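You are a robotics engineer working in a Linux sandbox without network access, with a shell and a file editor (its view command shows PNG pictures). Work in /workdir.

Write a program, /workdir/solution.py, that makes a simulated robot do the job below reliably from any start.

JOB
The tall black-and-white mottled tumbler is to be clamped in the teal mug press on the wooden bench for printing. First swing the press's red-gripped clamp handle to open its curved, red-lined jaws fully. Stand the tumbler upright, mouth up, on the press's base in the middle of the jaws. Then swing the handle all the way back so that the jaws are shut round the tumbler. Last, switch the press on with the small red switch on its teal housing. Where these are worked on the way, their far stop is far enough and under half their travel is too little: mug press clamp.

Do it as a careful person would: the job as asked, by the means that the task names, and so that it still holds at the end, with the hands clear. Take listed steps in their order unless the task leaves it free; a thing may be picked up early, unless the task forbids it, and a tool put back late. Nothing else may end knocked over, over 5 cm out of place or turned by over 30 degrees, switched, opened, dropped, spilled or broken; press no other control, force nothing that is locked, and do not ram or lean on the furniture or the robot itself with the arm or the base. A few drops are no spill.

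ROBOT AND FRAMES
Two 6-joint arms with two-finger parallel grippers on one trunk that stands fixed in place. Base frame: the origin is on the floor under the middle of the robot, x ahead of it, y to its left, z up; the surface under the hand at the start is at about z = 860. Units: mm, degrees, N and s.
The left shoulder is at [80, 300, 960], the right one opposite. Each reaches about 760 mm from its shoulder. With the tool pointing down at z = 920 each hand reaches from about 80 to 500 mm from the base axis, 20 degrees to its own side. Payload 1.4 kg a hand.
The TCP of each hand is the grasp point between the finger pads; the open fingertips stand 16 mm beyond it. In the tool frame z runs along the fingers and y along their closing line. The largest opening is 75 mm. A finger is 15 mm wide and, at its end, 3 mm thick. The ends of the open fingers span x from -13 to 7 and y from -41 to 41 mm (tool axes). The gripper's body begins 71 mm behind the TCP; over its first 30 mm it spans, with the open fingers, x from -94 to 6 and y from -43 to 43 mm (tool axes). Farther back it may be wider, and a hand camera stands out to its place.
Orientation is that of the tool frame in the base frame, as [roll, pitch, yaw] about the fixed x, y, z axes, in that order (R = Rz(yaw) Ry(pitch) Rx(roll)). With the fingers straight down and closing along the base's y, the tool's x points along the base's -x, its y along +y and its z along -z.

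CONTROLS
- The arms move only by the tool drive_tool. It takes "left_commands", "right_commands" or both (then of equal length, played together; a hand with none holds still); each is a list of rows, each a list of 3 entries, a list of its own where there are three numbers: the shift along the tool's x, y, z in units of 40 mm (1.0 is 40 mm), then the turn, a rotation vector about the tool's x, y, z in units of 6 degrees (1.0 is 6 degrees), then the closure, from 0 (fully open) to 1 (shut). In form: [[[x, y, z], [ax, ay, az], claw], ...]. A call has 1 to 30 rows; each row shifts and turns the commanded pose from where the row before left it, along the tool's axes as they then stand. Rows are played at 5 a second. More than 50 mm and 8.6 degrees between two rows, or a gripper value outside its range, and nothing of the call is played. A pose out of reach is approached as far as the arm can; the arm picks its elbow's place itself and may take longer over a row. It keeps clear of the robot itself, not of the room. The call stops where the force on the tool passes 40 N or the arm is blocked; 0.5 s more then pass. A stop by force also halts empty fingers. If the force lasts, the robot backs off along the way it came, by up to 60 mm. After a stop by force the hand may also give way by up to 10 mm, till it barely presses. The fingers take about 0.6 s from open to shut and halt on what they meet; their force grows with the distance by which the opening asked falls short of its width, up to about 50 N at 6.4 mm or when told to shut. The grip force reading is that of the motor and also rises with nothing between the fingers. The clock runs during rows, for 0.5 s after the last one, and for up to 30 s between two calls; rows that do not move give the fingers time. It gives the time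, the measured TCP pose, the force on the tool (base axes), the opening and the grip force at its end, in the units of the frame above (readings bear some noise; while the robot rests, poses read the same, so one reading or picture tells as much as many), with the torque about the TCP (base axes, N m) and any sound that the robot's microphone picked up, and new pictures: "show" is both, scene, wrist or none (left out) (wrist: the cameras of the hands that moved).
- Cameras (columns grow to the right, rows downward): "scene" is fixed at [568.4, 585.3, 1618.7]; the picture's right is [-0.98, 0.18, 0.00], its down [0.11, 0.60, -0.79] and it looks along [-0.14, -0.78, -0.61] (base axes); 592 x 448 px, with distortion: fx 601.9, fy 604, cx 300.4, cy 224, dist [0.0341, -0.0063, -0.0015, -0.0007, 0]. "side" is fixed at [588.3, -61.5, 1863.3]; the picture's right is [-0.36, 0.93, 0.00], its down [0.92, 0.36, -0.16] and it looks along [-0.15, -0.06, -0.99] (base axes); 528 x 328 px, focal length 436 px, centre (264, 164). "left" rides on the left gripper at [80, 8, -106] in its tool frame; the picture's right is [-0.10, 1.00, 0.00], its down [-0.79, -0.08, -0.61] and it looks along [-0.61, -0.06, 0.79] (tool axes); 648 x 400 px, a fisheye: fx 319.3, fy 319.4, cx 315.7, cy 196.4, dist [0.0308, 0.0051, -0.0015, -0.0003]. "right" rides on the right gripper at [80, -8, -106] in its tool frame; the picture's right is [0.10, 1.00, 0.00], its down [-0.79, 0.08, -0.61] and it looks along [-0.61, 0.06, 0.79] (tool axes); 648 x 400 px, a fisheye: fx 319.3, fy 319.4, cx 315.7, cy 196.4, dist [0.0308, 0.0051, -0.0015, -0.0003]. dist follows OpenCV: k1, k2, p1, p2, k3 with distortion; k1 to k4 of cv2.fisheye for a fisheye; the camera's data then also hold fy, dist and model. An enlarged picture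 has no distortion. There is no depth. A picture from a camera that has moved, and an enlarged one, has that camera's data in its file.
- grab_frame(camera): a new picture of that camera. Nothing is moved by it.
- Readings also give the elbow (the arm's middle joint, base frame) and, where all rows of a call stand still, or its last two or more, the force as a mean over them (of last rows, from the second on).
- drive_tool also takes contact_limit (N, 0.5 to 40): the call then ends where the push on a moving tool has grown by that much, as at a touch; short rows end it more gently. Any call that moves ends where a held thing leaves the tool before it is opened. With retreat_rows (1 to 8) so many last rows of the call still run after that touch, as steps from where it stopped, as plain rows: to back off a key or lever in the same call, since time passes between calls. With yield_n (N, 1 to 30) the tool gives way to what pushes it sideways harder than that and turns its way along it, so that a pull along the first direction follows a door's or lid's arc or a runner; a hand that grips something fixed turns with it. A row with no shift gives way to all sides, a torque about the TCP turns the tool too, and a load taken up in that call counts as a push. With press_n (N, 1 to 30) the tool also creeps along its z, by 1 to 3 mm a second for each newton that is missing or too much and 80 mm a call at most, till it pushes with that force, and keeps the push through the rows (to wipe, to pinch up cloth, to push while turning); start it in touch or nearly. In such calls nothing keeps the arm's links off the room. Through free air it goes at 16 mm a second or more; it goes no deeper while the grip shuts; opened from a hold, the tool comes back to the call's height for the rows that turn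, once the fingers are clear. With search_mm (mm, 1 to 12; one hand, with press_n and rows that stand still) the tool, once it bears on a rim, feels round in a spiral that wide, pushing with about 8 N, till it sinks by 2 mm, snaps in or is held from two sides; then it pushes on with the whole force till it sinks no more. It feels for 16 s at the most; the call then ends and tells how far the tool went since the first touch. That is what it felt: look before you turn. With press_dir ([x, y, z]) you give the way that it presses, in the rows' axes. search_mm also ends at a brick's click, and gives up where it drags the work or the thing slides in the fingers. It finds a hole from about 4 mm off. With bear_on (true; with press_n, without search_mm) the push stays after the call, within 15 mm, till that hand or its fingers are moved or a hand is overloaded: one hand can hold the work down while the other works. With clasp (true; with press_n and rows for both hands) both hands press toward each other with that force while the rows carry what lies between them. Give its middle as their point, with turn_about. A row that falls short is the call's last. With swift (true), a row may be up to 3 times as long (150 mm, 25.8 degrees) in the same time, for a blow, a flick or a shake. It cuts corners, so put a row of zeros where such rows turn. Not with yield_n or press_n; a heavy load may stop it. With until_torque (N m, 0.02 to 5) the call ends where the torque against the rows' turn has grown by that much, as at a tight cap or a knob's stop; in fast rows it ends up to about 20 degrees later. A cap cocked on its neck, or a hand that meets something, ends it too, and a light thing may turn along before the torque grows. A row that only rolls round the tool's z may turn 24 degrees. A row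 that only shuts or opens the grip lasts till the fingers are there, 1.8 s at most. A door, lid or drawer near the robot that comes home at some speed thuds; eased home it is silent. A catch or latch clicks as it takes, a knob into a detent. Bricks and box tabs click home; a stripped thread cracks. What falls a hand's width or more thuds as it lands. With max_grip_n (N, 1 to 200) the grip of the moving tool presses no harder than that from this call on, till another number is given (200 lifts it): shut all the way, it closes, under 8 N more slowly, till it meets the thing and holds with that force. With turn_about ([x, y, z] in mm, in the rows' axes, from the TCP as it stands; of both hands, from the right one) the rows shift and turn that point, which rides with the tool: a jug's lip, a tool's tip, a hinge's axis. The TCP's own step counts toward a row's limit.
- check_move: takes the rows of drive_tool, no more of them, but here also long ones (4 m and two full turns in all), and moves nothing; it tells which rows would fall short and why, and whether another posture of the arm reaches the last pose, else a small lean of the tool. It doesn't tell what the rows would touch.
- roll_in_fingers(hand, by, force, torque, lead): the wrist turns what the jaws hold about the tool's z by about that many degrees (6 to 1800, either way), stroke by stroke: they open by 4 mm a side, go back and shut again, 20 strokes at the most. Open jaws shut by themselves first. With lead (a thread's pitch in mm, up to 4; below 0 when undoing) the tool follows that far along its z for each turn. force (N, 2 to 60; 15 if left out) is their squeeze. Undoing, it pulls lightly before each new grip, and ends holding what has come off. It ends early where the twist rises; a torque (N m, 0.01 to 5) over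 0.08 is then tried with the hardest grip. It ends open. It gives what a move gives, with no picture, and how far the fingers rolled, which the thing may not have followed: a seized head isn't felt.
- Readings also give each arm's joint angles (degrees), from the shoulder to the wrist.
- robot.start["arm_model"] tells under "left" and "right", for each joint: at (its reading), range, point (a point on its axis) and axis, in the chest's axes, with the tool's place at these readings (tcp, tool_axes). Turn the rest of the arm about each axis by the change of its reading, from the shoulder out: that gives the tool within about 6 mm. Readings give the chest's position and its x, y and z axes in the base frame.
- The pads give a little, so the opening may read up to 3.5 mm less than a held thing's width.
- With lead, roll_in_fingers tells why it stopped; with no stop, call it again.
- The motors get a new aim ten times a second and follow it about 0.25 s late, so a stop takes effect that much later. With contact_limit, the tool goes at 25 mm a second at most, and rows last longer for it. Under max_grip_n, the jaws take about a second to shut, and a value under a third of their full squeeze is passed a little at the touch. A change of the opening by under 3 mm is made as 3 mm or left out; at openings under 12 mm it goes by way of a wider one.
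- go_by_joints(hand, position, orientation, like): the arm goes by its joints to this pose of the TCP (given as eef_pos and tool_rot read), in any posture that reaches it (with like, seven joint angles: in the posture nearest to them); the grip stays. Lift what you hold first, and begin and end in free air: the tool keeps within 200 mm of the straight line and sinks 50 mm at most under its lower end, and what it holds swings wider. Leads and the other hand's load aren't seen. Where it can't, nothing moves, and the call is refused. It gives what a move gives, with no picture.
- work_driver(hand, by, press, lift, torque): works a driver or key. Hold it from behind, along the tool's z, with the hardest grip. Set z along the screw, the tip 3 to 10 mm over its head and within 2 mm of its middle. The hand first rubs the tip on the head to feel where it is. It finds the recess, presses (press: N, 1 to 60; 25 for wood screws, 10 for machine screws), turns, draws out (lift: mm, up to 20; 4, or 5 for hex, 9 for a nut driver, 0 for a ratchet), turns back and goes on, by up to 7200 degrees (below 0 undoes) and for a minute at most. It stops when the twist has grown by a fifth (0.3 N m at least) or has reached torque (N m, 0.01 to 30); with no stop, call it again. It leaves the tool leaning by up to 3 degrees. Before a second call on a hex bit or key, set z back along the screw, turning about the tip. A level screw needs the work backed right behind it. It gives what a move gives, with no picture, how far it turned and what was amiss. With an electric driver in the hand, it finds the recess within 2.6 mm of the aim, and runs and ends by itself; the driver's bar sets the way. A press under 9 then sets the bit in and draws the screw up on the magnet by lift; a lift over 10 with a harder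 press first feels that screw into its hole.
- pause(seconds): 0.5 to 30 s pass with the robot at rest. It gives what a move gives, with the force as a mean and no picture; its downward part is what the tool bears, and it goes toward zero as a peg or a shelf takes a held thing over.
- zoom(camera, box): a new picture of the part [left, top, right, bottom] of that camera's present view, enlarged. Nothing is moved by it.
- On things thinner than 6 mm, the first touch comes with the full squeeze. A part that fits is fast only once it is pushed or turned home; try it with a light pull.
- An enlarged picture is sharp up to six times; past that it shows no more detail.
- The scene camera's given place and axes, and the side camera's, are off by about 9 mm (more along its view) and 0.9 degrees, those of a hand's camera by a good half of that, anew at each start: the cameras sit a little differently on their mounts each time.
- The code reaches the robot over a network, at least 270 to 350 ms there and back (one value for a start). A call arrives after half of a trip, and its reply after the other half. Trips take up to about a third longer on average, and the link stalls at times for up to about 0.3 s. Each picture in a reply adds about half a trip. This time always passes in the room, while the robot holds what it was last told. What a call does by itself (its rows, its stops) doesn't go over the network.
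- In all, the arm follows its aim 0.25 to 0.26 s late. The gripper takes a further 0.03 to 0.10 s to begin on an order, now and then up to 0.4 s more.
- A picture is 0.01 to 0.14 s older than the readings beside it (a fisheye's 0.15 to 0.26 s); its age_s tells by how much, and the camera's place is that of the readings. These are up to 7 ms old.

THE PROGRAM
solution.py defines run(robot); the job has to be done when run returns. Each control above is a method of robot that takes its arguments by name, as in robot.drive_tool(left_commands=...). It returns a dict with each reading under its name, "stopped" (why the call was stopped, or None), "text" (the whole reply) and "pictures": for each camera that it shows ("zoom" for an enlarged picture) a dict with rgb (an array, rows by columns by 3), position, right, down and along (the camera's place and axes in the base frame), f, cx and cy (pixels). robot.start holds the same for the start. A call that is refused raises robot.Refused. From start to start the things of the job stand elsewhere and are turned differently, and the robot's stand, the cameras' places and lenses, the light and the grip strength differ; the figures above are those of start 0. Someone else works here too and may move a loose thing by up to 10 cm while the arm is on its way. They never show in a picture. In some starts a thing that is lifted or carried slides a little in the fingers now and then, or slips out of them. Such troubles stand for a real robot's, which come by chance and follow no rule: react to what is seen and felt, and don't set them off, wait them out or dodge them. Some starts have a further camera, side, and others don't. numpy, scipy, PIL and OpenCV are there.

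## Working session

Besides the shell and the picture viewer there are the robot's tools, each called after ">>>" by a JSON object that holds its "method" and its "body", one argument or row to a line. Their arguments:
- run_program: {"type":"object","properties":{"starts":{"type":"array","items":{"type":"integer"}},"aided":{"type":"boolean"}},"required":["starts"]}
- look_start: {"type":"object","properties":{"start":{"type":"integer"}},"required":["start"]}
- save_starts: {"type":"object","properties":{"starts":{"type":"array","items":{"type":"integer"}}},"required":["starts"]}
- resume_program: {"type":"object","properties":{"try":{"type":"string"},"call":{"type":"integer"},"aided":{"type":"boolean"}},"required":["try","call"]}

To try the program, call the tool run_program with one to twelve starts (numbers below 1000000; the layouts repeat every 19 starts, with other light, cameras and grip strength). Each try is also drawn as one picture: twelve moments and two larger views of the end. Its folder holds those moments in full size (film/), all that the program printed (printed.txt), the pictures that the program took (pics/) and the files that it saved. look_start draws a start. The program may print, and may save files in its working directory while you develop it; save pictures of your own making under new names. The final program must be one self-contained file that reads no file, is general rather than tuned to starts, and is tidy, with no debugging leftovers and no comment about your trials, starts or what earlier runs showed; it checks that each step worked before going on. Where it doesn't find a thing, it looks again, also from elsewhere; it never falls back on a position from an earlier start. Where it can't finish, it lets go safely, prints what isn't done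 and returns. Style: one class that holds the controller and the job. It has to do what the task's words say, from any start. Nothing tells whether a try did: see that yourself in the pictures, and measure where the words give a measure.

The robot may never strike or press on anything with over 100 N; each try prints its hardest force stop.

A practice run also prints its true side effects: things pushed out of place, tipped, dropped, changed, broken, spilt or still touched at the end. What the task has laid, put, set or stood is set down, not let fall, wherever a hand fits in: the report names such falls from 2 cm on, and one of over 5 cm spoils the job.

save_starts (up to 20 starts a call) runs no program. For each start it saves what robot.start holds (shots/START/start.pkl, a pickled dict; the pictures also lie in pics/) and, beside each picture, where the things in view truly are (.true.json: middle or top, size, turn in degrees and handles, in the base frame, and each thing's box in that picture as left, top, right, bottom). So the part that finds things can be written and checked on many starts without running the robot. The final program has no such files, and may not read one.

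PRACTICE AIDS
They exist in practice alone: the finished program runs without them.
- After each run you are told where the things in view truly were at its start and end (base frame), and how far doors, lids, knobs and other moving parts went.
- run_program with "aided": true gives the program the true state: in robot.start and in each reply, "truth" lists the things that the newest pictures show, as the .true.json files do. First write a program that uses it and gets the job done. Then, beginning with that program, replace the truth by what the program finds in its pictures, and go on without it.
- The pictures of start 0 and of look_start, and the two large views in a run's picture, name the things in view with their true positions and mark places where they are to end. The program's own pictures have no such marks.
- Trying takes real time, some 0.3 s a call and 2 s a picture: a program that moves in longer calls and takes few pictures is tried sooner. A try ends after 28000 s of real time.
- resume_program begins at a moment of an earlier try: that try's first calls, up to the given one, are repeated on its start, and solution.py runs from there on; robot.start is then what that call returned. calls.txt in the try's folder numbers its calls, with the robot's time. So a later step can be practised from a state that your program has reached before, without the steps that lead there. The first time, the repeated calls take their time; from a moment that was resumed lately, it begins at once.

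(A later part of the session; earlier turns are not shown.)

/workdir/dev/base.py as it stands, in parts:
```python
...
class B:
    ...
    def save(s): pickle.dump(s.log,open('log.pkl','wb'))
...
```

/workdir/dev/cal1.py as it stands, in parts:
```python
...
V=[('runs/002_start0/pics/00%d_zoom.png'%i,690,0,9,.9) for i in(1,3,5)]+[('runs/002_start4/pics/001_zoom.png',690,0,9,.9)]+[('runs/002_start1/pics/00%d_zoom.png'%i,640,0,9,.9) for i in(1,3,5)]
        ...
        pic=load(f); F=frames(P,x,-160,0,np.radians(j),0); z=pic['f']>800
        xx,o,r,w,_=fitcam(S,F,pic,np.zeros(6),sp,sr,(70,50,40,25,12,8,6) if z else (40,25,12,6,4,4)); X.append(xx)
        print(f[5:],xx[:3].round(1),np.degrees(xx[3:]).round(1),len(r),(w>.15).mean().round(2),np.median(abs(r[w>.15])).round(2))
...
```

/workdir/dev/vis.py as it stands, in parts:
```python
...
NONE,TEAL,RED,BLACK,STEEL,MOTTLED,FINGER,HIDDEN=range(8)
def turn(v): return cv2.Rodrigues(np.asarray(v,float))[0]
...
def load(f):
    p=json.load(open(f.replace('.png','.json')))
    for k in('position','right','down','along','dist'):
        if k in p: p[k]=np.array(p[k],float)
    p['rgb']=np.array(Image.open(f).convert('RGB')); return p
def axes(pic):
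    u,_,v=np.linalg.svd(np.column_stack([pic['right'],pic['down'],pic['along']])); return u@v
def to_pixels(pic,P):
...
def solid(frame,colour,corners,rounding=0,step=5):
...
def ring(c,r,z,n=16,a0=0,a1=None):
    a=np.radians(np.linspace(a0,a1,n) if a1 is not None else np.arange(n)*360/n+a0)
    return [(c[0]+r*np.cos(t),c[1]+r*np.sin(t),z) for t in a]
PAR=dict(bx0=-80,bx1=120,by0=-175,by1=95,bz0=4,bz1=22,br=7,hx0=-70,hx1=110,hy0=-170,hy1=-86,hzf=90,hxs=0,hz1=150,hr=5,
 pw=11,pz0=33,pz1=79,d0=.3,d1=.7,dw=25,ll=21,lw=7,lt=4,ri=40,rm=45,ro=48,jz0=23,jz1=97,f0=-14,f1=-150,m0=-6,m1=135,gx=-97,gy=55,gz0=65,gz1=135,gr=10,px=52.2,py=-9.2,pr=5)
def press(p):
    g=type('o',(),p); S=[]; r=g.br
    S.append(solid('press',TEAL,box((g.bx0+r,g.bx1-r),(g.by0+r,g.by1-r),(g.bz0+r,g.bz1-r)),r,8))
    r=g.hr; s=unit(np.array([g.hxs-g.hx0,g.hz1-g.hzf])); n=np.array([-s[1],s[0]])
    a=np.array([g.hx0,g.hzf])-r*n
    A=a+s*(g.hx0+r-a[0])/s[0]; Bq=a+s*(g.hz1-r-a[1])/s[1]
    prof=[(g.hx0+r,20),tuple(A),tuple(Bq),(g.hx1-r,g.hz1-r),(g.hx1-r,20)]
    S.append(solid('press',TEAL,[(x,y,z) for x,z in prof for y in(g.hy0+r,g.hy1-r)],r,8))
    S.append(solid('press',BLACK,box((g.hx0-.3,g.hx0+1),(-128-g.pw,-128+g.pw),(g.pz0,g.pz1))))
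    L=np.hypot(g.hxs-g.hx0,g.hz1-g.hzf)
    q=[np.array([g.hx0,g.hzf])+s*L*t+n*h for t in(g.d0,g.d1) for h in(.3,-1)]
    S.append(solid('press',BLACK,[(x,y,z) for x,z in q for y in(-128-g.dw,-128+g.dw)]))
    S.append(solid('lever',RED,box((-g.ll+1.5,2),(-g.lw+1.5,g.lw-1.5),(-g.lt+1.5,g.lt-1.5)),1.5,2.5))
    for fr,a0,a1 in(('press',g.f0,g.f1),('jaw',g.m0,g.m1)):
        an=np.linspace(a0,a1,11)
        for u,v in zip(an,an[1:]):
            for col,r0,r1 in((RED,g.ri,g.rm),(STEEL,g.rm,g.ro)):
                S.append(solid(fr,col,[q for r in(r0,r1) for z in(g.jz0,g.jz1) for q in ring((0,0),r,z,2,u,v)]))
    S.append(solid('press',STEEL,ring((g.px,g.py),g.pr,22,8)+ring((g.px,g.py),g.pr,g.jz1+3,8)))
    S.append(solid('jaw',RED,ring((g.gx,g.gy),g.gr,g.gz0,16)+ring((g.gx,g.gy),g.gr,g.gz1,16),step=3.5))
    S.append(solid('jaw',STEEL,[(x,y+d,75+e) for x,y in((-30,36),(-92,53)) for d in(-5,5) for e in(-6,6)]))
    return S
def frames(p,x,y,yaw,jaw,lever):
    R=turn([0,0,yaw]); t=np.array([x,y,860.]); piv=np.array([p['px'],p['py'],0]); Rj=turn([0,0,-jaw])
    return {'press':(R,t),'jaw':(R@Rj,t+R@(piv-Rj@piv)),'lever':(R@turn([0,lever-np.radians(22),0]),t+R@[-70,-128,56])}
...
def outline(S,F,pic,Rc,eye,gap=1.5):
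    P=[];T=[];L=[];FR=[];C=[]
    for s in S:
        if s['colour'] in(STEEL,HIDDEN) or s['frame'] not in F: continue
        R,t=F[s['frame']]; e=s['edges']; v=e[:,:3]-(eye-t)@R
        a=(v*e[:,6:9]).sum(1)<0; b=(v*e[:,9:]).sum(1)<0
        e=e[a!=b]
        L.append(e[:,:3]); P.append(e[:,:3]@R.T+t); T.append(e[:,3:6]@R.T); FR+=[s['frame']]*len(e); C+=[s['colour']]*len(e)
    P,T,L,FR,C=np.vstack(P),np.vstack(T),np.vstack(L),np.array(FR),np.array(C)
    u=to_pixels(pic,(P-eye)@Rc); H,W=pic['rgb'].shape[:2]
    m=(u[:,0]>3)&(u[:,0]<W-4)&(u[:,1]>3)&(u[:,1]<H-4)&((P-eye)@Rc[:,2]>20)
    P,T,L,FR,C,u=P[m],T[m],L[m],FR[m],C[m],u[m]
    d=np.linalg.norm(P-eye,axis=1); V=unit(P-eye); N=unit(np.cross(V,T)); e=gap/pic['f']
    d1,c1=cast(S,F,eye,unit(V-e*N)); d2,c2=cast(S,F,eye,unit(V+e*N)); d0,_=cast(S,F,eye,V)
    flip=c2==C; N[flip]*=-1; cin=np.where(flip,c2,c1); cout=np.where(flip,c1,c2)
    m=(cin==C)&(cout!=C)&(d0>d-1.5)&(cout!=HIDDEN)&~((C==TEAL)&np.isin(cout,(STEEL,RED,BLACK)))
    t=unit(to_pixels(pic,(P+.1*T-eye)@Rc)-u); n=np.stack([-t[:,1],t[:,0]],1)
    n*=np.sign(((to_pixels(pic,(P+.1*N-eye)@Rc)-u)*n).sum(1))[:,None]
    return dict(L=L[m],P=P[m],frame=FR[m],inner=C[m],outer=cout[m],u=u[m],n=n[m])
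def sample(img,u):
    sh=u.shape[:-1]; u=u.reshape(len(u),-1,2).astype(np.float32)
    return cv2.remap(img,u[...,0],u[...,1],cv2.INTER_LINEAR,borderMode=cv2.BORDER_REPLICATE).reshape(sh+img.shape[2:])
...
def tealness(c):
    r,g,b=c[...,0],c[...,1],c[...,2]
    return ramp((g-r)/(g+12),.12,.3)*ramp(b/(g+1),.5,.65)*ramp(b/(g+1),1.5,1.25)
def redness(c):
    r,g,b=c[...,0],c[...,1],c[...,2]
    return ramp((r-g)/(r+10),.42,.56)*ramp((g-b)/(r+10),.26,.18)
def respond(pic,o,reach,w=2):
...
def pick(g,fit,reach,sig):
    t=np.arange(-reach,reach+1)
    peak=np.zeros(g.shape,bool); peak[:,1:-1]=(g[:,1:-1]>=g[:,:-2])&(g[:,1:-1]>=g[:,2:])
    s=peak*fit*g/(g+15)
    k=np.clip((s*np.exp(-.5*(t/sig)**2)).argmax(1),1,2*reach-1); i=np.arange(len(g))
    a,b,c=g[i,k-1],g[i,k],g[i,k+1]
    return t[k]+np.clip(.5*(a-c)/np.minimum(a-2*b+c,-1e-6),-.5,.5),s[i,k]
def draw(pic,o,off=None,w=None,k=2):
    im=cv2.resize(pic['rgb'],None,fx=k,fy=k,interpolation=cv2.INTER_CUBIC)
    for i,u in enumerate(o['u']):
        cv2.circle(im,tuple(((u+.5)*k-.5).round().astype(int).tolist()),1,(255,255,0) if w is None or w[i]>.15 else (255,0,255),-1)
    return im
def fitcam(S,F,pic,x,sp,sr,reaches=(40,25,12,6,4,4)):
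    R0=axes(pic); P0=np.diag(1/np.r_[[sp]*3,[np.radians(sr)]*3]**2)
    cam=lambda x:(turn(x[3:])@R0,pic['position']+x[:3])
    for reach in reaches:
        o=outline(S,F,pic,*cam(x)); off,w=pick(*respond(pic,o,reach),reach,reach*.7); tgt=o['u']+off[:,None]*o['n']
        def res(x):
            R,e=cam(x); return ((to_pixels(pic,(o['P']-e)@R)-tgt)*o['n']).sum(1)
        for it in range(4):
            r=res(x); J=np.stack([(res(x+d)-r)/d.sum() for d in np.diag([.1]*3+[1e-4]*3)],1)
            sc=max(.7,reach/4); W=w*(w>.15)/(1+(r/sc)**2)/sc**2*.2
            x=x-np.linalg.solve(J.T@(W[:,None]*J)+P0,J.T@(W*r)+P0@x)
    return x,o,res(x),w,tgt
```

View /tmp/a.png

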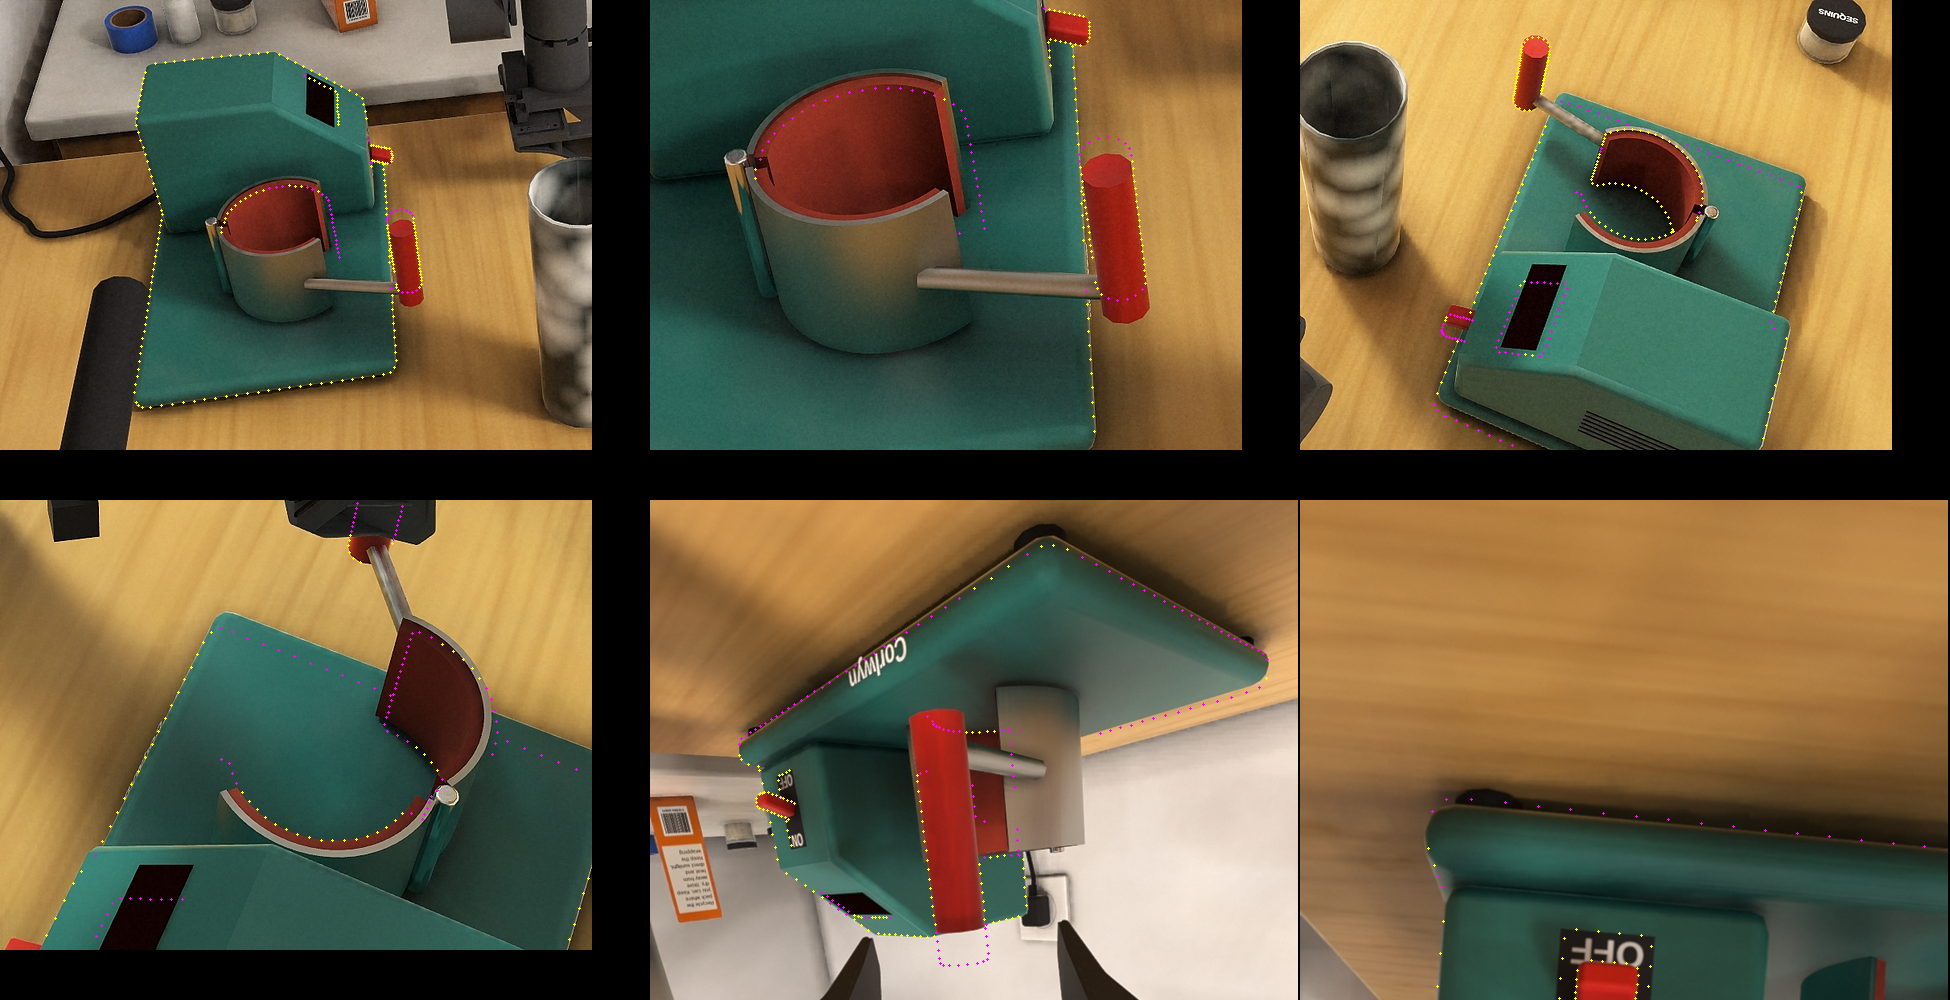

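```bash
cd /workdir; python - <<'E'
import re
s=open('dev/vis.py').read()
s=s.replace("        e=e[a!=b]\n","        e=e[(a!=b)|(a&(s['colour']==RED)&((e[:,6:9]*e[:,9:]).sum(1)<.3))]\n")
s=s.replace("f1=-150","f1=-140").replace("gz0=65,gz1=135","gz0=56,gz1=126").replace("d0=.3,d1=.7,dw=25","d0=.35,d1=.65,dw=32").replace("m1=135","m1=140")
open('dev/vis.py','w').write(s)
E
cat > dev/cal2.py <<'E'
import sys; sys.path.insert(0,'dev')
from vis import *
from cal1 import V
import os
from scipy.spatial import cKDTree
P=pickle.load(open('dev/par.pkl','rb')) if os.path.exists('dev/par.pkl') else dict(PAR)
for k in PAR: P.setdefault(k,PAR[k])
X=pickle.load(open('dev/X.pkl','rb'))
pics=[load(v[0]) for v in V]
fixed=('px','py','pr')
K=[k for k in P if k not in fixed]
sig={k:(.1 if k in('d0','d1') else 10 if k in('f0','f1','m0','m1') else 4) for k in K}
for k in('bx0','bx1','by0','by1','hz1','bz1'): sig[k]=1
sig['gx']=sig['gy']=.4
for reach in map(int,sys.argv[1:]):
    S=press(P); SS={k:press({**P,k:P[k]+(.004 if k in('d0','d1') else .3)}) for k in K}
    n=len(K); H=np.zeros((n+6*len(V),)*2); g=np.zeros(len(H)); tot=[]
    for i,((f,x,j,sp,sr),pic) in enumerate(zip(V,pics)):
        F=frames(P,x,-160,0,np.radians(j),0); R0=axes(pic); cam=lambda x:(turn(x[3:])@R0,pic['position']+x[:3])
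        R,e=cam(X[i]); o=outline(S,F,pic,R,e)
        rc=max(3,int(reach*(1 if pic['f']>800 else .7)))
        off,w=pick(*respond(pic,o,rc),rc,rc*.7); r=-off
        J=np.zeros((len(r),len(H)))
        for a,d in enumerate(np.diag([.1]*3+[1e-4]*3)):
            R1,e1=cam(X[i]+d); J[:,n+6*i+a]=((to_pixels(pic,(o['P']-e1)@R1)-o['u'])*o['n']).sum(1)/d.sum()
        # identity of each sample
        E0=np.vstack([s['edges'][:,:3] for s in S]); own=np.concatenate([[m]*len(s['edges']) for m,s in enumerate(S)])
        idx=cKDTree(E0).query(o['L'])[1]
        for a,k in enumerate(K):
            dk=.004 if k in('d0','d1') else .3
            D=np.zeros((len(r),3))
            for m in set(own[idx]):
                if S[m]['planes'].shape==SS[k][m]['planes'].shape and np.allclose(S[m]['planes'],SS[k][m]['planes']): continue
                sel=own[idx]==m; e1=SS[k][m]['edges']; e0=S[m]['edges']; me=e0[cKDTree(e0[:,:3]).query(o['L'][sel])[1]]
                dv=e1[None,:,:3]-me[:,None,:3]; al=(dv*e1[None,:,3:6]).sum(2); perp=dv-al[...,None]*e1[None,:,3:6]
                cost=np.linalg.norm(perp,axis=2)+.05*abs(al)+5*(1-abs(me[:,3:6]@e1[:,3:6].T))+2*np.linalg.norm((me[:,6:9]+me[:,9:])[:,None]-(e1[:,6:9]+e1[:,9:])[None],axis=2)
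                b=cost.argmin(1); dd=perp[np.arange(len(b)),b]; dd[np.linalg.norm(dd,axis=1)>1]=0
                D[sel]=dd@F[S[m]['frame']][0].T
            J[:,a]=((to_pixels(pic,(o['P']+D-e)@R)-o['u'])*o['n']).sum(1)/dk
        sc=max(.8,rc/3); W=w*(w>.15)/(1+(r/sc)**2)/sc**2*.3
        H+=J.T@(W[:,None]*J); g+=J.T@(W*r); P0=1/np.r_[[sp*.6]*3,[np.radians(sr*.7)]*3]**2
        ii=np.arange(n+6*i,n+6*i+6); H[ii,ii]+=P0; g[ii]+=P0*X[i]; tot.append((np.median(abs(r[w>.15])),(w>.15).mean()))
    for a,k in enumerate(K): H[a,a]+=1/sig[k]**2; g[a]+=(P[k]-PAR[k])/sig[k]**2
    d=-np.linalg.solve(H,g); sd=np.sqrt(np.diag(np.linalg.inv(H)))
    for a,k in enumerate(K): P[k]+=d[a]
    for i in range(len(V)): X[i]=X[i]+d[n+6*i:n+6*i+6]
    print(reach,np.mean(tot,0).round(2))
print(' '.join('%s=%.2f(%.1f)'%(k,P[k],sd[a]) for a,k in enumerate(K)))
print(np.array(tot).round(2).T)
pickle.dump(P,open('dev/par.pkl','wb')); pickle.dump(X,open('dev/X.pkl','wb'))
S=press(P); ims=[]
for i in (0,1,4,7,10,12):
    f,x,j,_,_=V[i]; pic=pics[i]; o=outline(S,frames(P,x,-160,0,np.radians(j),0),pic,turn(X[i][3:])@axes(pic),pic['position']+X[i][:3])
    off,w=pick(*respond(pic,o,4),4,3); im=draw(pic,o,w=w,k=1); c=np.zeros((500,650,3),np.uint8); c[:min(500,im.shape[0]),:im.shape[1]]=im[:500]; ims.append(c)
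Image.fromarray(np.vstack([np.hstack(ims[:3]),np.hstack(ims[3:])])).save('/tmp/a.png')
E
rm -f dev/par.pkl; python dev/cal1.py >/dev/null; time python dev/cal2.py 30 24 20 16 12 10 8 6 5 4
```

```text
30 [1.24 0.83]
24 [1.61 0.84]
20 [1.55 0.84]
16 [1.39 0.82]
12 [1.25 0.79]
10 [1.05 0.78]
8 [0.82 0.74]
6 [0.58 0.7 ]
5 [0.41 0.67]
4 [0.33 0.67]
bx0=-79.89(0.3) bx1=120.17(0.5) by0=-174.38(0.5) by1=95.37(0.5) bz0=7.94(0.6) bz1=21.25(0.6) br=6.29(1.0) hx0=-70.08(0.4) hx1=110.23(0.5) hy0=-169.46(0.3) hy1=-86.21(0.3) hzf=90.85(0.7) hxs=-0.08(0.8) hz1=150.75(0.4) hr=5.23(0.8) pw=11.82(0.1) pz0=33.09(0.3) pz1=78.45(0.3) d0=0.36(0.0) d1=0.65(0.0) dw=29.68(0.3) ll=20.92(0.4) lw=6.99(0.1) lt=3.75(0.2) ri=41.76(0.2) rm=46.02(0.2) ro=48.00(4.0) jz0=24.00(0.5) jz1=98.12(0.4) f0=-15.46(0.5) f1=-131.94(0.5) m0=-5.70(0.5) m1=141.74(0.6) gx=-97.00(0.2) gy=55.02(0.3) gz0=49.65(0.4) gz1=124.81(0.5) gr=9.70(0.1)
[[0.37 0.71 0.28 0.43 0.23 0.22 0.39 0.48 0.33 0.23 0.23 0.39 0.1  0.1
  0.12 0.6  0.28 0.23 0.32 0.55]
 [0.86 0.74 0.71 0.72 0.6  0.6  0.62 0.6  0.41 0.75 0.64 0.54 0.69 0.73
  0.7  0.74 0.77 0.72 0.69 0.52]]
real	0m49.999s
user	1m9.220s
sys	0m0.950s
```

View /tmp/a.png

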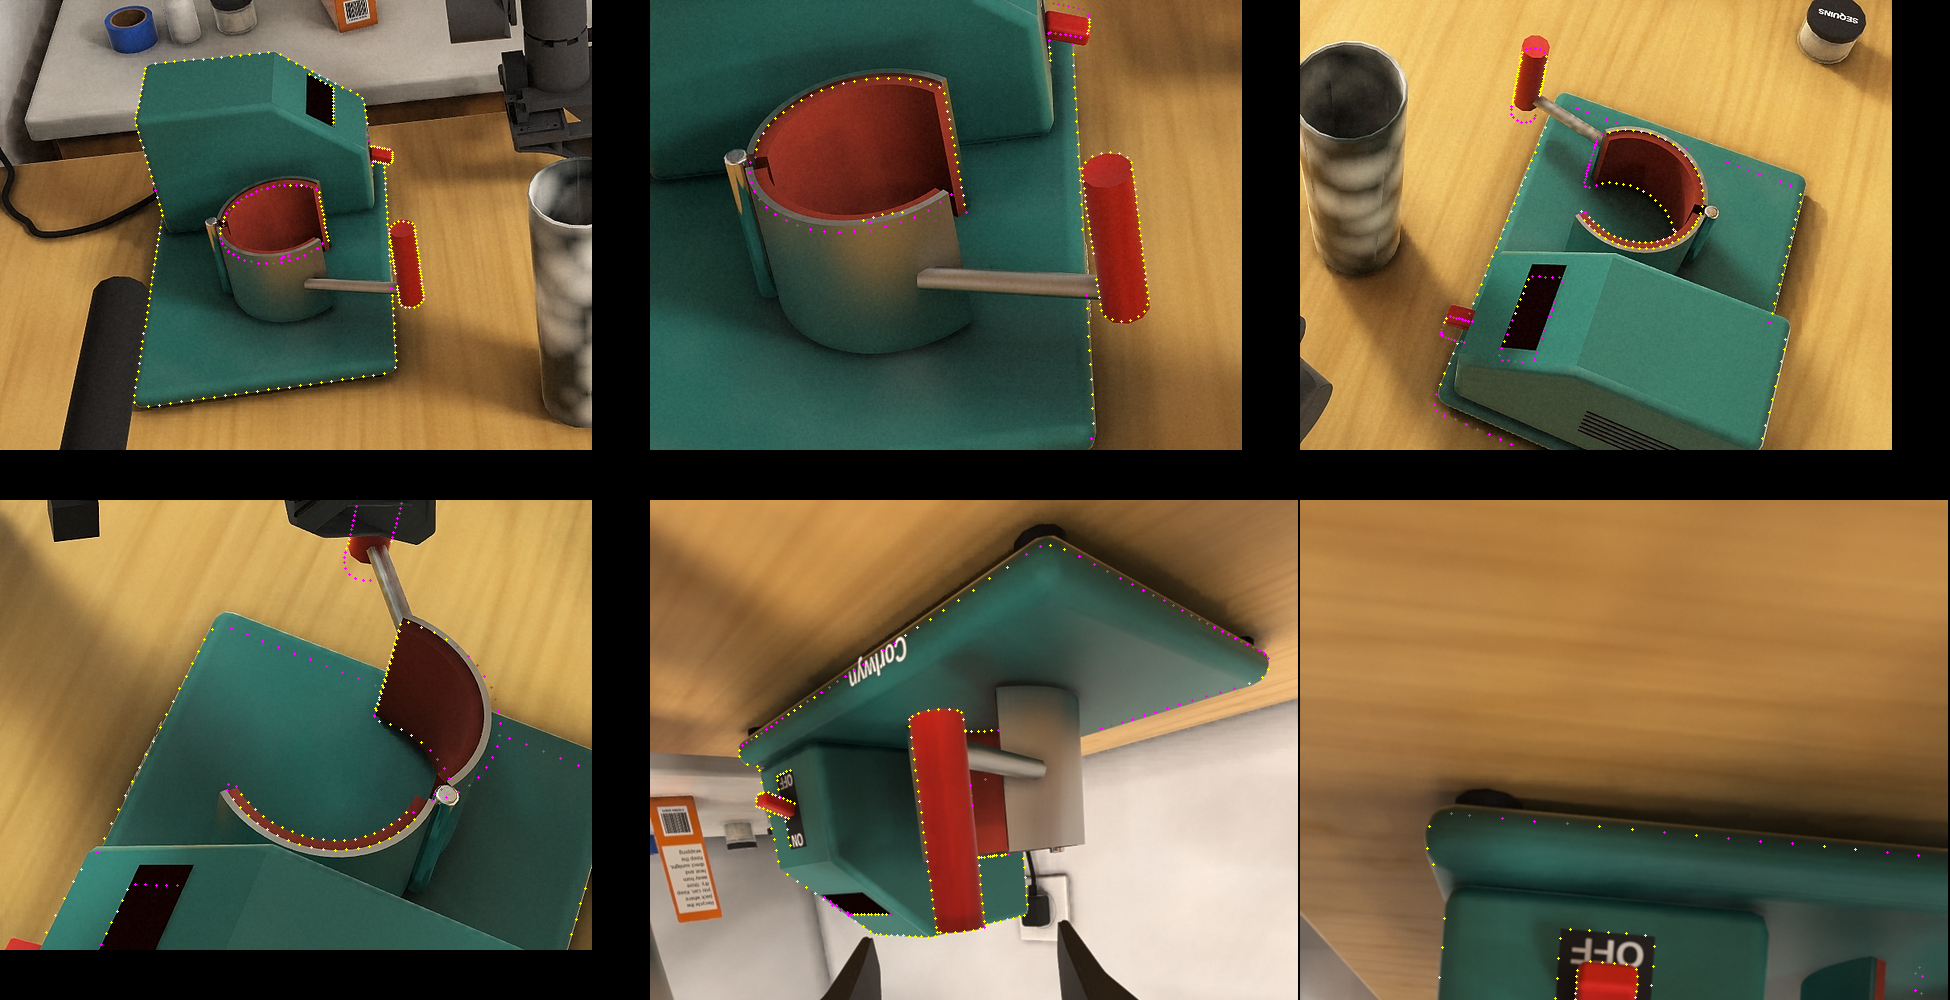

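```bash
cd /workdir; python - <<'E'
s=open('dev/vis.py').read()
i=s.index('def fitcam')
s=s[:i]+'''def shift(pic,o,span,step):
    img=pic.setdefault('smooth',cv2.GaussianBlur(pic['rgb'].astype(np.float32),(0,0),.7))
    maps=np.dstack([tealness(img),redness(img)]); t=np.arange(-span,span+.1,step); D=np.array(list(itertools.product(t,t)))
    m=np.isin(o['inner'],(TEAL,RED)); u,n,red=o['u'][m],o['n'][m],(o['inner'][m]==RED)[:,None]
    score=0
    for w in(step,2.5*step):
        a,b=(sample(maps,(u+k*w*n)[:,None]+D[None]) for k in(-1,1))
        score=score+np.where(red,.5*a[...,1]*(1-b[...,1]),a[...,0]*(1-b[...,0])).sum(0)
    return D[score.argmax()]
def fitcam(S,F,pic,x,sp,sr,reaches=(40,25,12,6,4,4)):
    R0=axes(pic); P0=np.diag(1/np.r_[[sp]*3,[np.radians(sr)]*3]**2)
    cam=lambda x:(turn(x[3:])@R0,pic['position']+x[:3])
    for k,reach in enumerate(reaches):
        o=outline(S,F,pic,*cam(x))
        if k==0: off=o['n']@shift(pic,o,reach*1.3,reach/14); w=np.ones(len(off))
        else: off,w=pick(*respond(pic,o,reach),reach,reach*.7)
        tgt=o['u']+off[:,None]*o['n']
        def res(x):
            R,e=cam(x); return ((to_pixels(pic,(o['P']-e)@R)-tgt)*o['n']).sum(1)
        for it in range(4):
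            r=res(x); J=np.stack([(res(x+d)-r)/d.sum() for d in np.diag([.1]*3+[1e-4]*3)],1)
            sc=max(.7,reach/4); W=w*(w>.15)/(1+(r/sc)**2)/sc**2*.2
            x=x-np.linalg.solve(J.T@(W[:,None]*J)+P0,J.T@(W*r)+P0@x)
    return x,o,res(x),w,tgt
'''
s=s.replace('f1=-140','f1=-135').replace('dw=32','dw=30').replace('gz0=56,gz1=126','gz0=52,gz1=125').replace('ri=40,rm=45,ro=48','ri=39,rm=43,ro=46')
open('dev/vis.py','w').write(s)
s=open('dev/cal1.py').read()
s=s.replace("(70,50,40,25,12,8,6) if z else (40,25,12,6,4,4)","(70,14,10,8,6) if z else (40,16,10,6,4,4)")
open('dev/cal1.py','w').write(s)
E
rm -f dev/par.pkl; python dev/cal1.py; time python dev/cal2.py 14 12 10 8 6 5 4
python - <<'E'
import json
for s in range(19):
    T={}
    for c in('scene','side','right','left'):
        for t in json.load(open(f'/workdir/shots/{s}/pics/000_{c}.true.json'))['things']: T[t['name']]=t
    print(s,T['mug press']['size'],T['mug press cuff']['size'],T['tall tumbler']['size'],T['tall tumbler']['foot_top_z'],end=' | ')
E
```

```text
002_start0/pics/001_zoom.png [-3.   7.9  0.1] [ 0.   0.2 -0.1] 287 0.87 0.34
002_start0/pics/003_zoom.png [-1.   8.1  0.8] [0.  0.5 0.1] 169 0.74 0.82
002_start0/pics/005_zoom.png [-1.8  1.   1.3] [0.4 0.1 0. ] 433 0.72 0.24
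002_start4/pics/001_zoom.png [-3.7 -8.1 -9.2] [ 0.7  1.3 -0.2] 265 0.85 0.76
002_start1/pics/001_zoom.png [ 4.4 -4.3 -7.2] [-0.8  0.8 -0.3] 287 0.7 0.57
002_start1/pics/003_zoom.png [ 2.4 -3.1 -7. ] [-0.9  0.6 -0.1] 185 0.57 0.73
002_start1/pics/005_zoom.png [0.5 0.1 8.9] [-0.1  0.1  0.5] 464 0.66 0.46
007_start12/pics/024_zoom.png [  6.1 -13.5   9.1] [-0.3  0.7 -1.1] 204 0.54 1.29
007_start12/pics/025_zoom.png [ 0.6  0.3 -5.9] [ 0.   0.1 -0.4] 397 0.42 0.31
004_start13/pics/005_zoom.png [-2.8  8.5 -0.5] [ 0.4 -0.1  0.8] 339 0.79 0.45
004_start13/pics/007_zoom.png [-3.4  7.7  6.4] [2.  0.7 1. ] 296 0.47 0.47
004_start13/pics/029_zoom.png [-10.9   6.4   5.3] [-0.2 -2.8 -1. ] 389 0.51 0.51
004_start13/pics/031_zoom.png [-4.1  4.   9. ] [-1.3 -1.2 -0.7] 102 0.42 1.64
004_start13/pics/034_zoom.png [-2.8  5.9  8. ] [ 0.3 -0.8 -2.1] 87 0.36 0.55
004_start13/pics/048_zoom.png [-3.7  3.4  8.5] [-1.2 -1.4 -0.7] 101 0.44 1.47
004_start13/pics/049_zoom.png [10.3 -7.6 -6.3] [ 0.3 -0.7  0.4] 132 0.77 0.76
003_start0/pics/004_right.png [-1.6 -5.   2.5] [-0.8  2.2  0.3] 359 0.75 0.28
003_start0/pics/038_right.png [-1.4 -7.3  2.3] [-1.2  1.5  0.2] 367 0.7 0.39
003_start0/pics/039_right.png [-2.  -7.   2.1] [-1.4  1.4  0.2] 321 0.68 0.41
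007_start12/pics/003_right.png [-3.1  7.1  2.4] [ 0.2  3.3 -1.4] 265 0.52 0.51
14 [0.99 0.74]
12 [0.95 0.75]
10 [0.84 0.75]
8 [0.72 0.73]
6 [0.56 0.7 ]
5 [0.46 0.68]
4 [0.38 0.66]
bx0=-79.76(0.3) bx1=120.02(0.4) by0=-174.51(0.4) by1=95.65(0.4) bz0=6.48(0.5) bz1=21.66(0.5) br=6.97(0.7) hx0=-70.23(0.4) hx1=110.29(0.5) hy0=-169.36(0.3) hy1=-86.02(0.3) hzf=90.82(0.7) hxs=-0.66(0.8) hz1=150.63(0.4) hr=5.12(0.8) pw=11.84(0.1) pz0=32.82(0.3) pz1=78.27(0.4) d0=0.36(0.0) d1=0.65(0.0) dw=29.90(0.3) ll=21.15(0.4) lw=6.99(0.1) lt=3.76(0.2) ri=38.97(0.3) rm=39.12(0.2) ro=46.00(4.0) jz0=24.39(0.6) jz1=98.09(0.4) f0=-13.82(0.6) f1=-139.61(1.0) m0=-6.72(0.6) m1=143.38(0.4) gx=-97.56(0.2) gy=55.32(0.3) gz0=49.95(0.4) gz1=125.36(0.4) gr=9.74(0.1)
[[0.57 0.4  0.27 0.68 0.61 0.6  0.54 0.67 0.26 0.3  0.2  0.36 0.15 0.11
  0.15 0.58 0.23 0.18 0.24 0.45]
 [0.8  0.59 0.68 0.8  0.77 0.61 0.69 0.63 0.44 0.82 0.54 0.6  0.6  0.69
  0.61 0.59 0.71 0.75 0.78 0.54]]
0 [270.0, 200.0, 150.0] [96.0, 96.0] [74.0, 74.0, 210.0] [860.0, 1070.0] | 1 [270.0, 200.0, 150.0] [96.0, 96.0] [74.0, 74.0, 210.0] [860.0, 1070.0] | 2 [270.0, 200.0, 150.0] [96.0, 96.0] [74.0, 74.0, 210.0] [860.0, 1070.0] | 3 [270.0, 200.0, 150.0] [96.0, 96.0] [74.0, 74.0, 210.0] [860.0, 1070.0] | 4 [270.0, 200.0, 150.0] [96.0, 96.0] [74.0, 74.0, 210.0] [860.0, 1070.0] | 5 [270.0, 200.0, 150.0] [96.0, 96.0] [74.0, 74.0, 210.0] [860.0, 1070.0] | 6 [270.0, 200.0, 150.0] [96.0, 96.0] [74.0, 74.0, 210.0] [860.0, 1070.0] | 7 [270.0, 200.0, 150.0] [96.0, 96.0] [74.0, 74.0, 210.0] [860.0, 1070.0] | 8 [270.0, 200.0, 150.0] [96.0, 96.0] [74.0, 74.0, 210.0] [860.0, 1070.0] | 9 [270.0, 200.0, 150.0] [96.0, 96.0] [74.0, 74.0, 210.0] [860.0, 1070.0] | 10 [270.0, 200.0, 150.0] [96.0, 96.0] [74.0, 74.0, 210.0] [860.0, 1070.0] | 11 [270.0, 200.0, 150.0]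 [96.0, 96.0] [74.0, 74.0, 210.0] [860.0, 1070.0] | 12 [270.0, 200.0, 150.0] [96.0, 96.0] [74.0, 74.0, 210.0] [860.0, 1070.0] | 13 [270.0, 200.0, 150.0] [96.0, 96.0] [74.0, 74.0, 210.0] [860.0, 1070.0] | 14 [270.0, 200.0, 150.0] [96.0, 96.0] [74.0, 74.0, 210.0] [860.0, 1070.0] | 15 [270.0, 200.0, 150.0] [96.0, 96.0] [74.0, 74.0, 210.0] [860.0, 1070.0] | 16 [270.0, 200.0, 150.0] [96.0, 96.0] [74.0, 74.0, 210.0] [860.0, 1070.0] | 17 [270.0, 200.0, 150.0] [96.0, 96.0] [74.0, 74.0, 210.0] [860.0, 1070.0] | 
real	0m35.291s
user	0m48.753s
sys	0m0.583s
Traceback (most recent call last):
  File "<stdin>", line 6, in <module>
KeyError: 'mug press'
```

View /tmp/a.png

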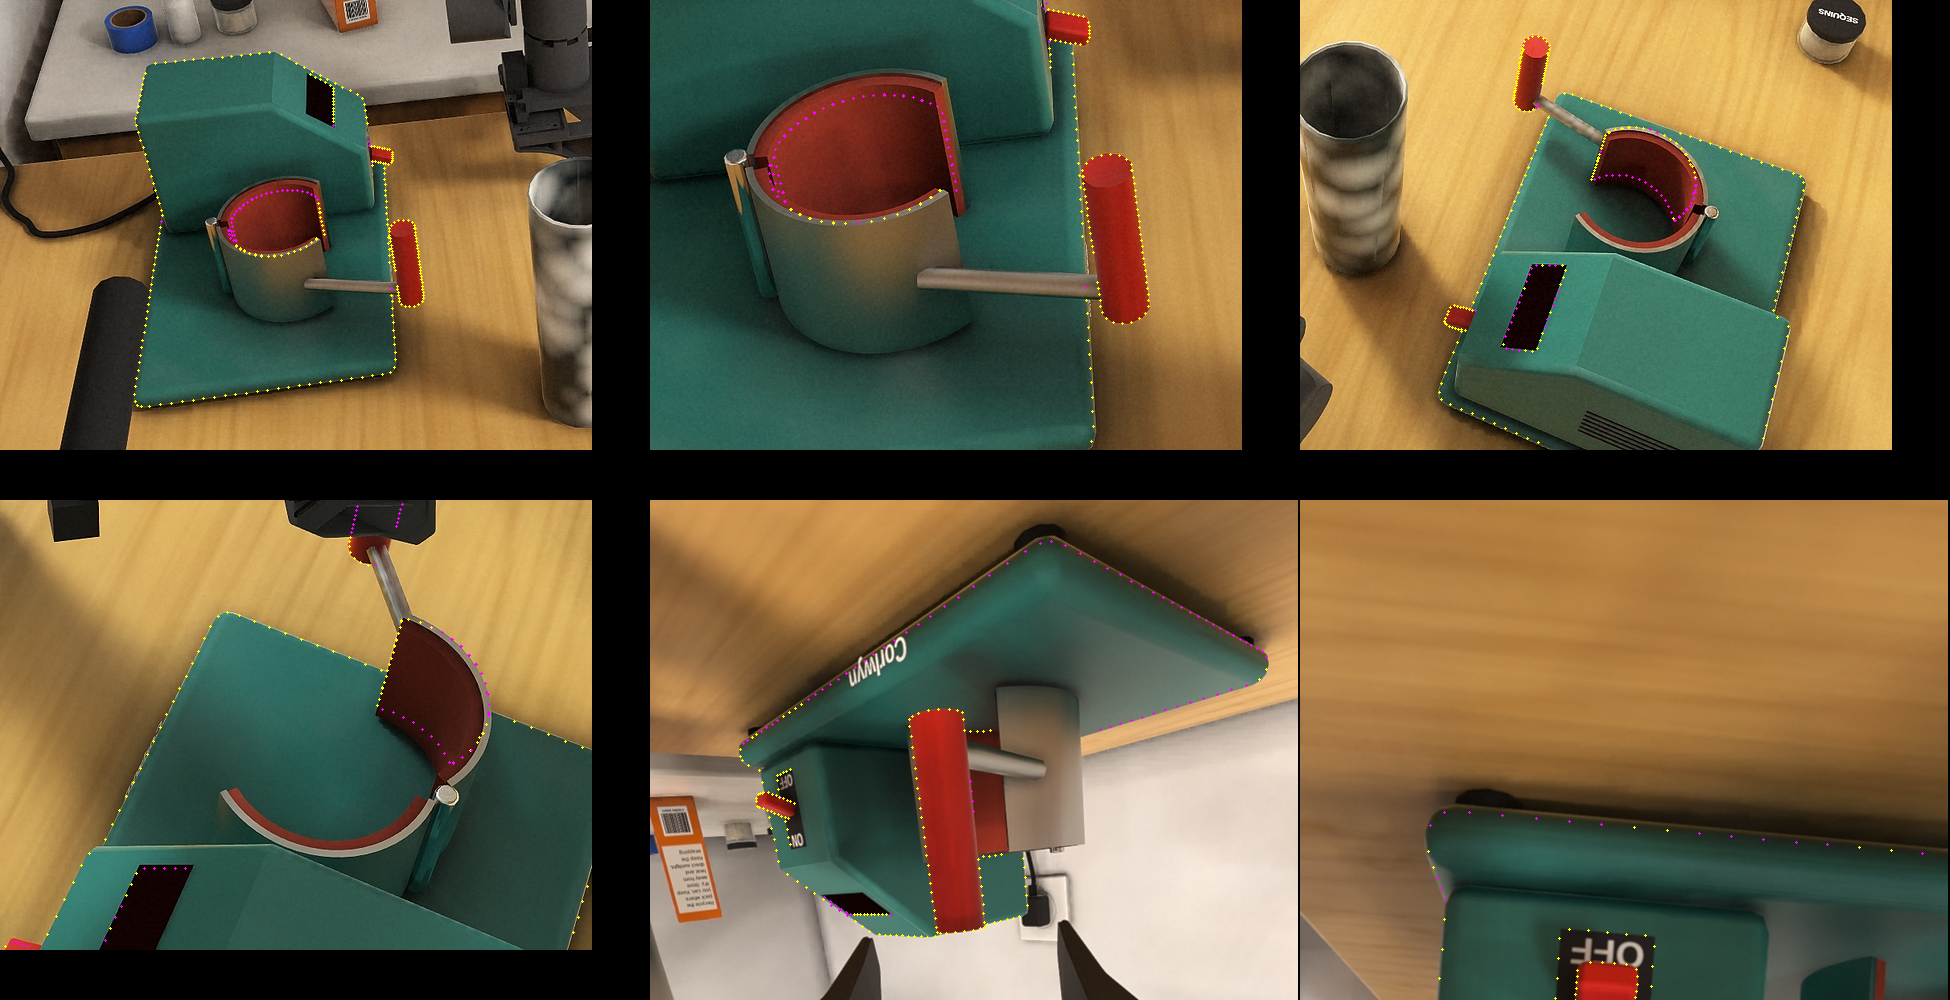

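```bash
cd /workdir; cat > dev/rect.py <<'E'
import sys; sys.path.insert(0,'dev')
from vis import *
from cal1 import V
X=pickle.load(open('dev/X.pkl','rb')); ims=[]
z=float(sys.argv[1])
for i in (1,2,5,7,6,8):
    f,x,j,_,_=V[i]; pic=load(f); R=turn(X[i][3:])@axes(pic); e=pic['position']+X[i][:3]
    k=4; t=np.arange(-70*k,70*k)/k
    G=np.stack([x+t[None,:]+0*t[:,None],-160-t[:,None]+0*t[None,:],860+z+0*t[:,None]+0*t[None,:]],-1)
    im=sample(pic['rgb'],to_pixels(pic,(G-e)@R)).copy()
    for r in(40,45,50):
        for a in np.radians(np.arange(0,360,5)): cv2.circle(im,(int(70*k+r*k*np.cos(a)),int(70*k-r*k*np.sin(a))),1,(255,255,0),-1)
    cv2.drawMarker(im,(70*k,70*k),(255,255,255)); cv2.drawMarker(im,(int((70+52.2)*k),int((70+9.2)*k)),(0,0,255)); ims.append(im)
Image.fromarray(np.vstack([np.hstack(ims[:3]),np.hstack(ims[3:])])).save('/tmp/a.png')
E
python dev/rect.py 98
```

```text
(no output)
```

View /tmp/a.png

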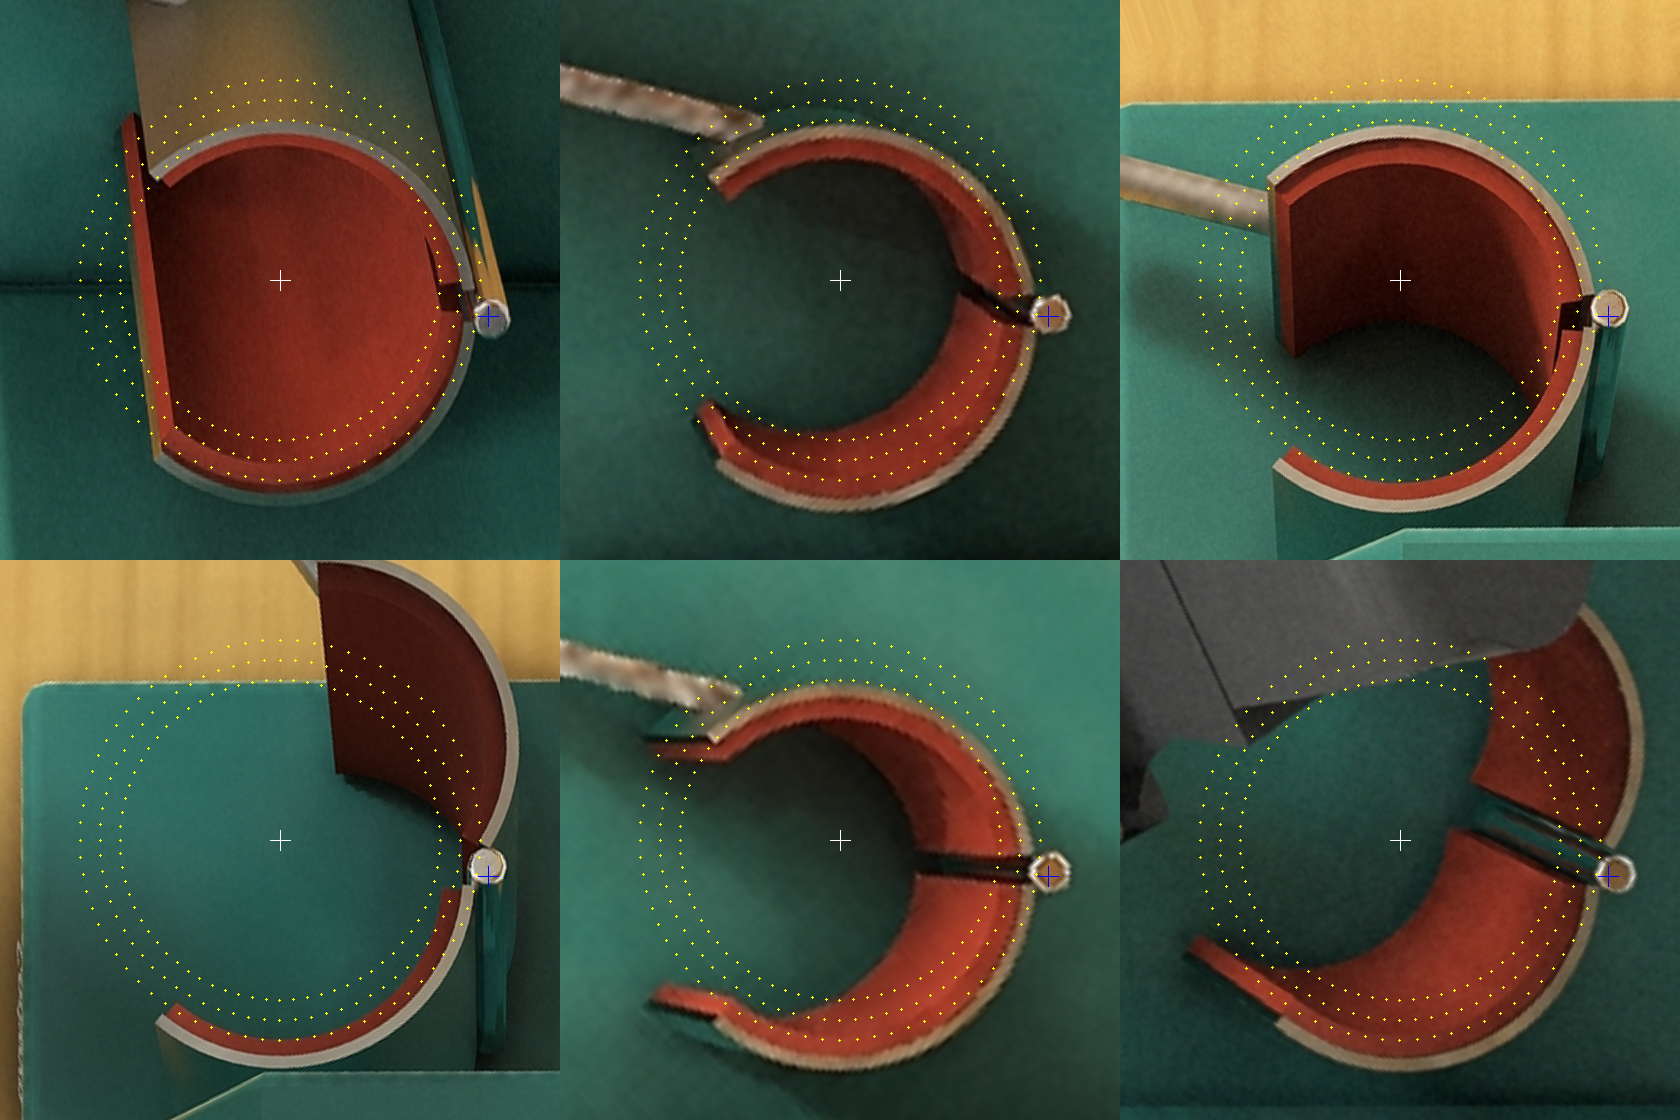

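```bash
cd /workdir; python - <<'E'
import pickle
s=open('dev/vis.py').read()
s=s.replace("""            for col,r0,r1 in((RED,g.ri,g.rm),(STEEL,g.rm,g.ro)):
                S.append(solid(fr,col,[q for r in(r0,r1) for z in(g.jz0,g.jz1) for q in ring((0,0),r,z,2,u,v)]))""",
"""            for col,r0,r1,z1 in((RED,g.ri,g.rm,g.lz1),(STEEL,g.rm,g.ro,g.jz1)):
                S.append(solid(fr,col,[q for r in(r0,r1) for z in(g.jz0,z1) for q in ring((g.cx,g.cy),r,z,2,u,v)]))""")
s=s.replace('ri=39,rm=43,ro=46','cx=0,cy=-9.2,lz1=96,ri=41,rm=45.5,ro=48.5').replace('jz0=23,jz1=97,f0=-14,f1=-135,m0=-6,m1=140','jz0=24,jz1=98,f0=-4,f1=-131,m0=4,m1=132')
s=s.replace("((-30,36),(-92,53))","((-24,33),(-92,53))")
open('dev/vis.py','w').write(s)
P=pickle.load(open('dev/par.pkl','rb'))
for k in 'ri rm ro jz0 jz1 f0 f1 m0 m1'.split(): del P[k]
pickle.dump(P,open('dev/par.pkl','wb'))
E
python dev/cal2.py 12 10 8 6 5 4 4
```

```text
12 [0.57 0.85]
10 [0.56 0.86]
8 [0.47 0.85]
6 [0.39 0.85]
5 [0.37 0.83]
4 [0.28 0.82]
4 [0.26 0.83]
bx0=-79.48(0.4) bx1=120.36(0.5) by0=-174.91(0.4) by1=94.48(0.4) bz0=5.93(0.5) bz1=21.43(0.5) br=7.16(0.7) hx0=-70.02(0.4) hx1=110.16(0.6) hy0=-169.61(0.3) hy1=-86.08(0.3) hzf=91.09(0.7) hxs=0.07(0.8) hz1=150.62(0.4) hr=5.26(0.8) pw=11.87(0.1) pz0=33.09(0.3) pz1=78.62(0.3) d0=0.35(0.0) d1=0.64(0.0) dw=29.72(0.2) ll=20.77(0.4) lw=7.01(0.1) lt=3.70(0.2) gx=-97.21(0.3) gy=54.78(0.3) gz0=49.81(0.4) gz1=124.78(0.4) gr=9.70(0.1) cx=0.79(0.3) cy=-9.98(0.2) lz1=96.07(0.3) ri=40.32(0.2) rm=45.84(0.1) ro=48.50(4.0) jz0=23.39(0.5) jz1=98.00(4.0) f0=-2.85(0.4) f1=-130.79(0.3) m0=6.85(0.3) m1=133.26(0.4)
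[[0.32 0.38 0.21 0.29 0.25 0.24 0.19 0.39 0.29 0.34 0.19 0.29 0.15 0.24
  0.16 0.47 0.19 0.2  0.19 0.2 ]
 [0.98 0.95 0.98 0.92 0.92 0.95 0.86 0.87 0.63 0.82 0.62 0.72 0.74 0.77
  0.82 0.9  0.78 0.77 0.82 0.74]]
```

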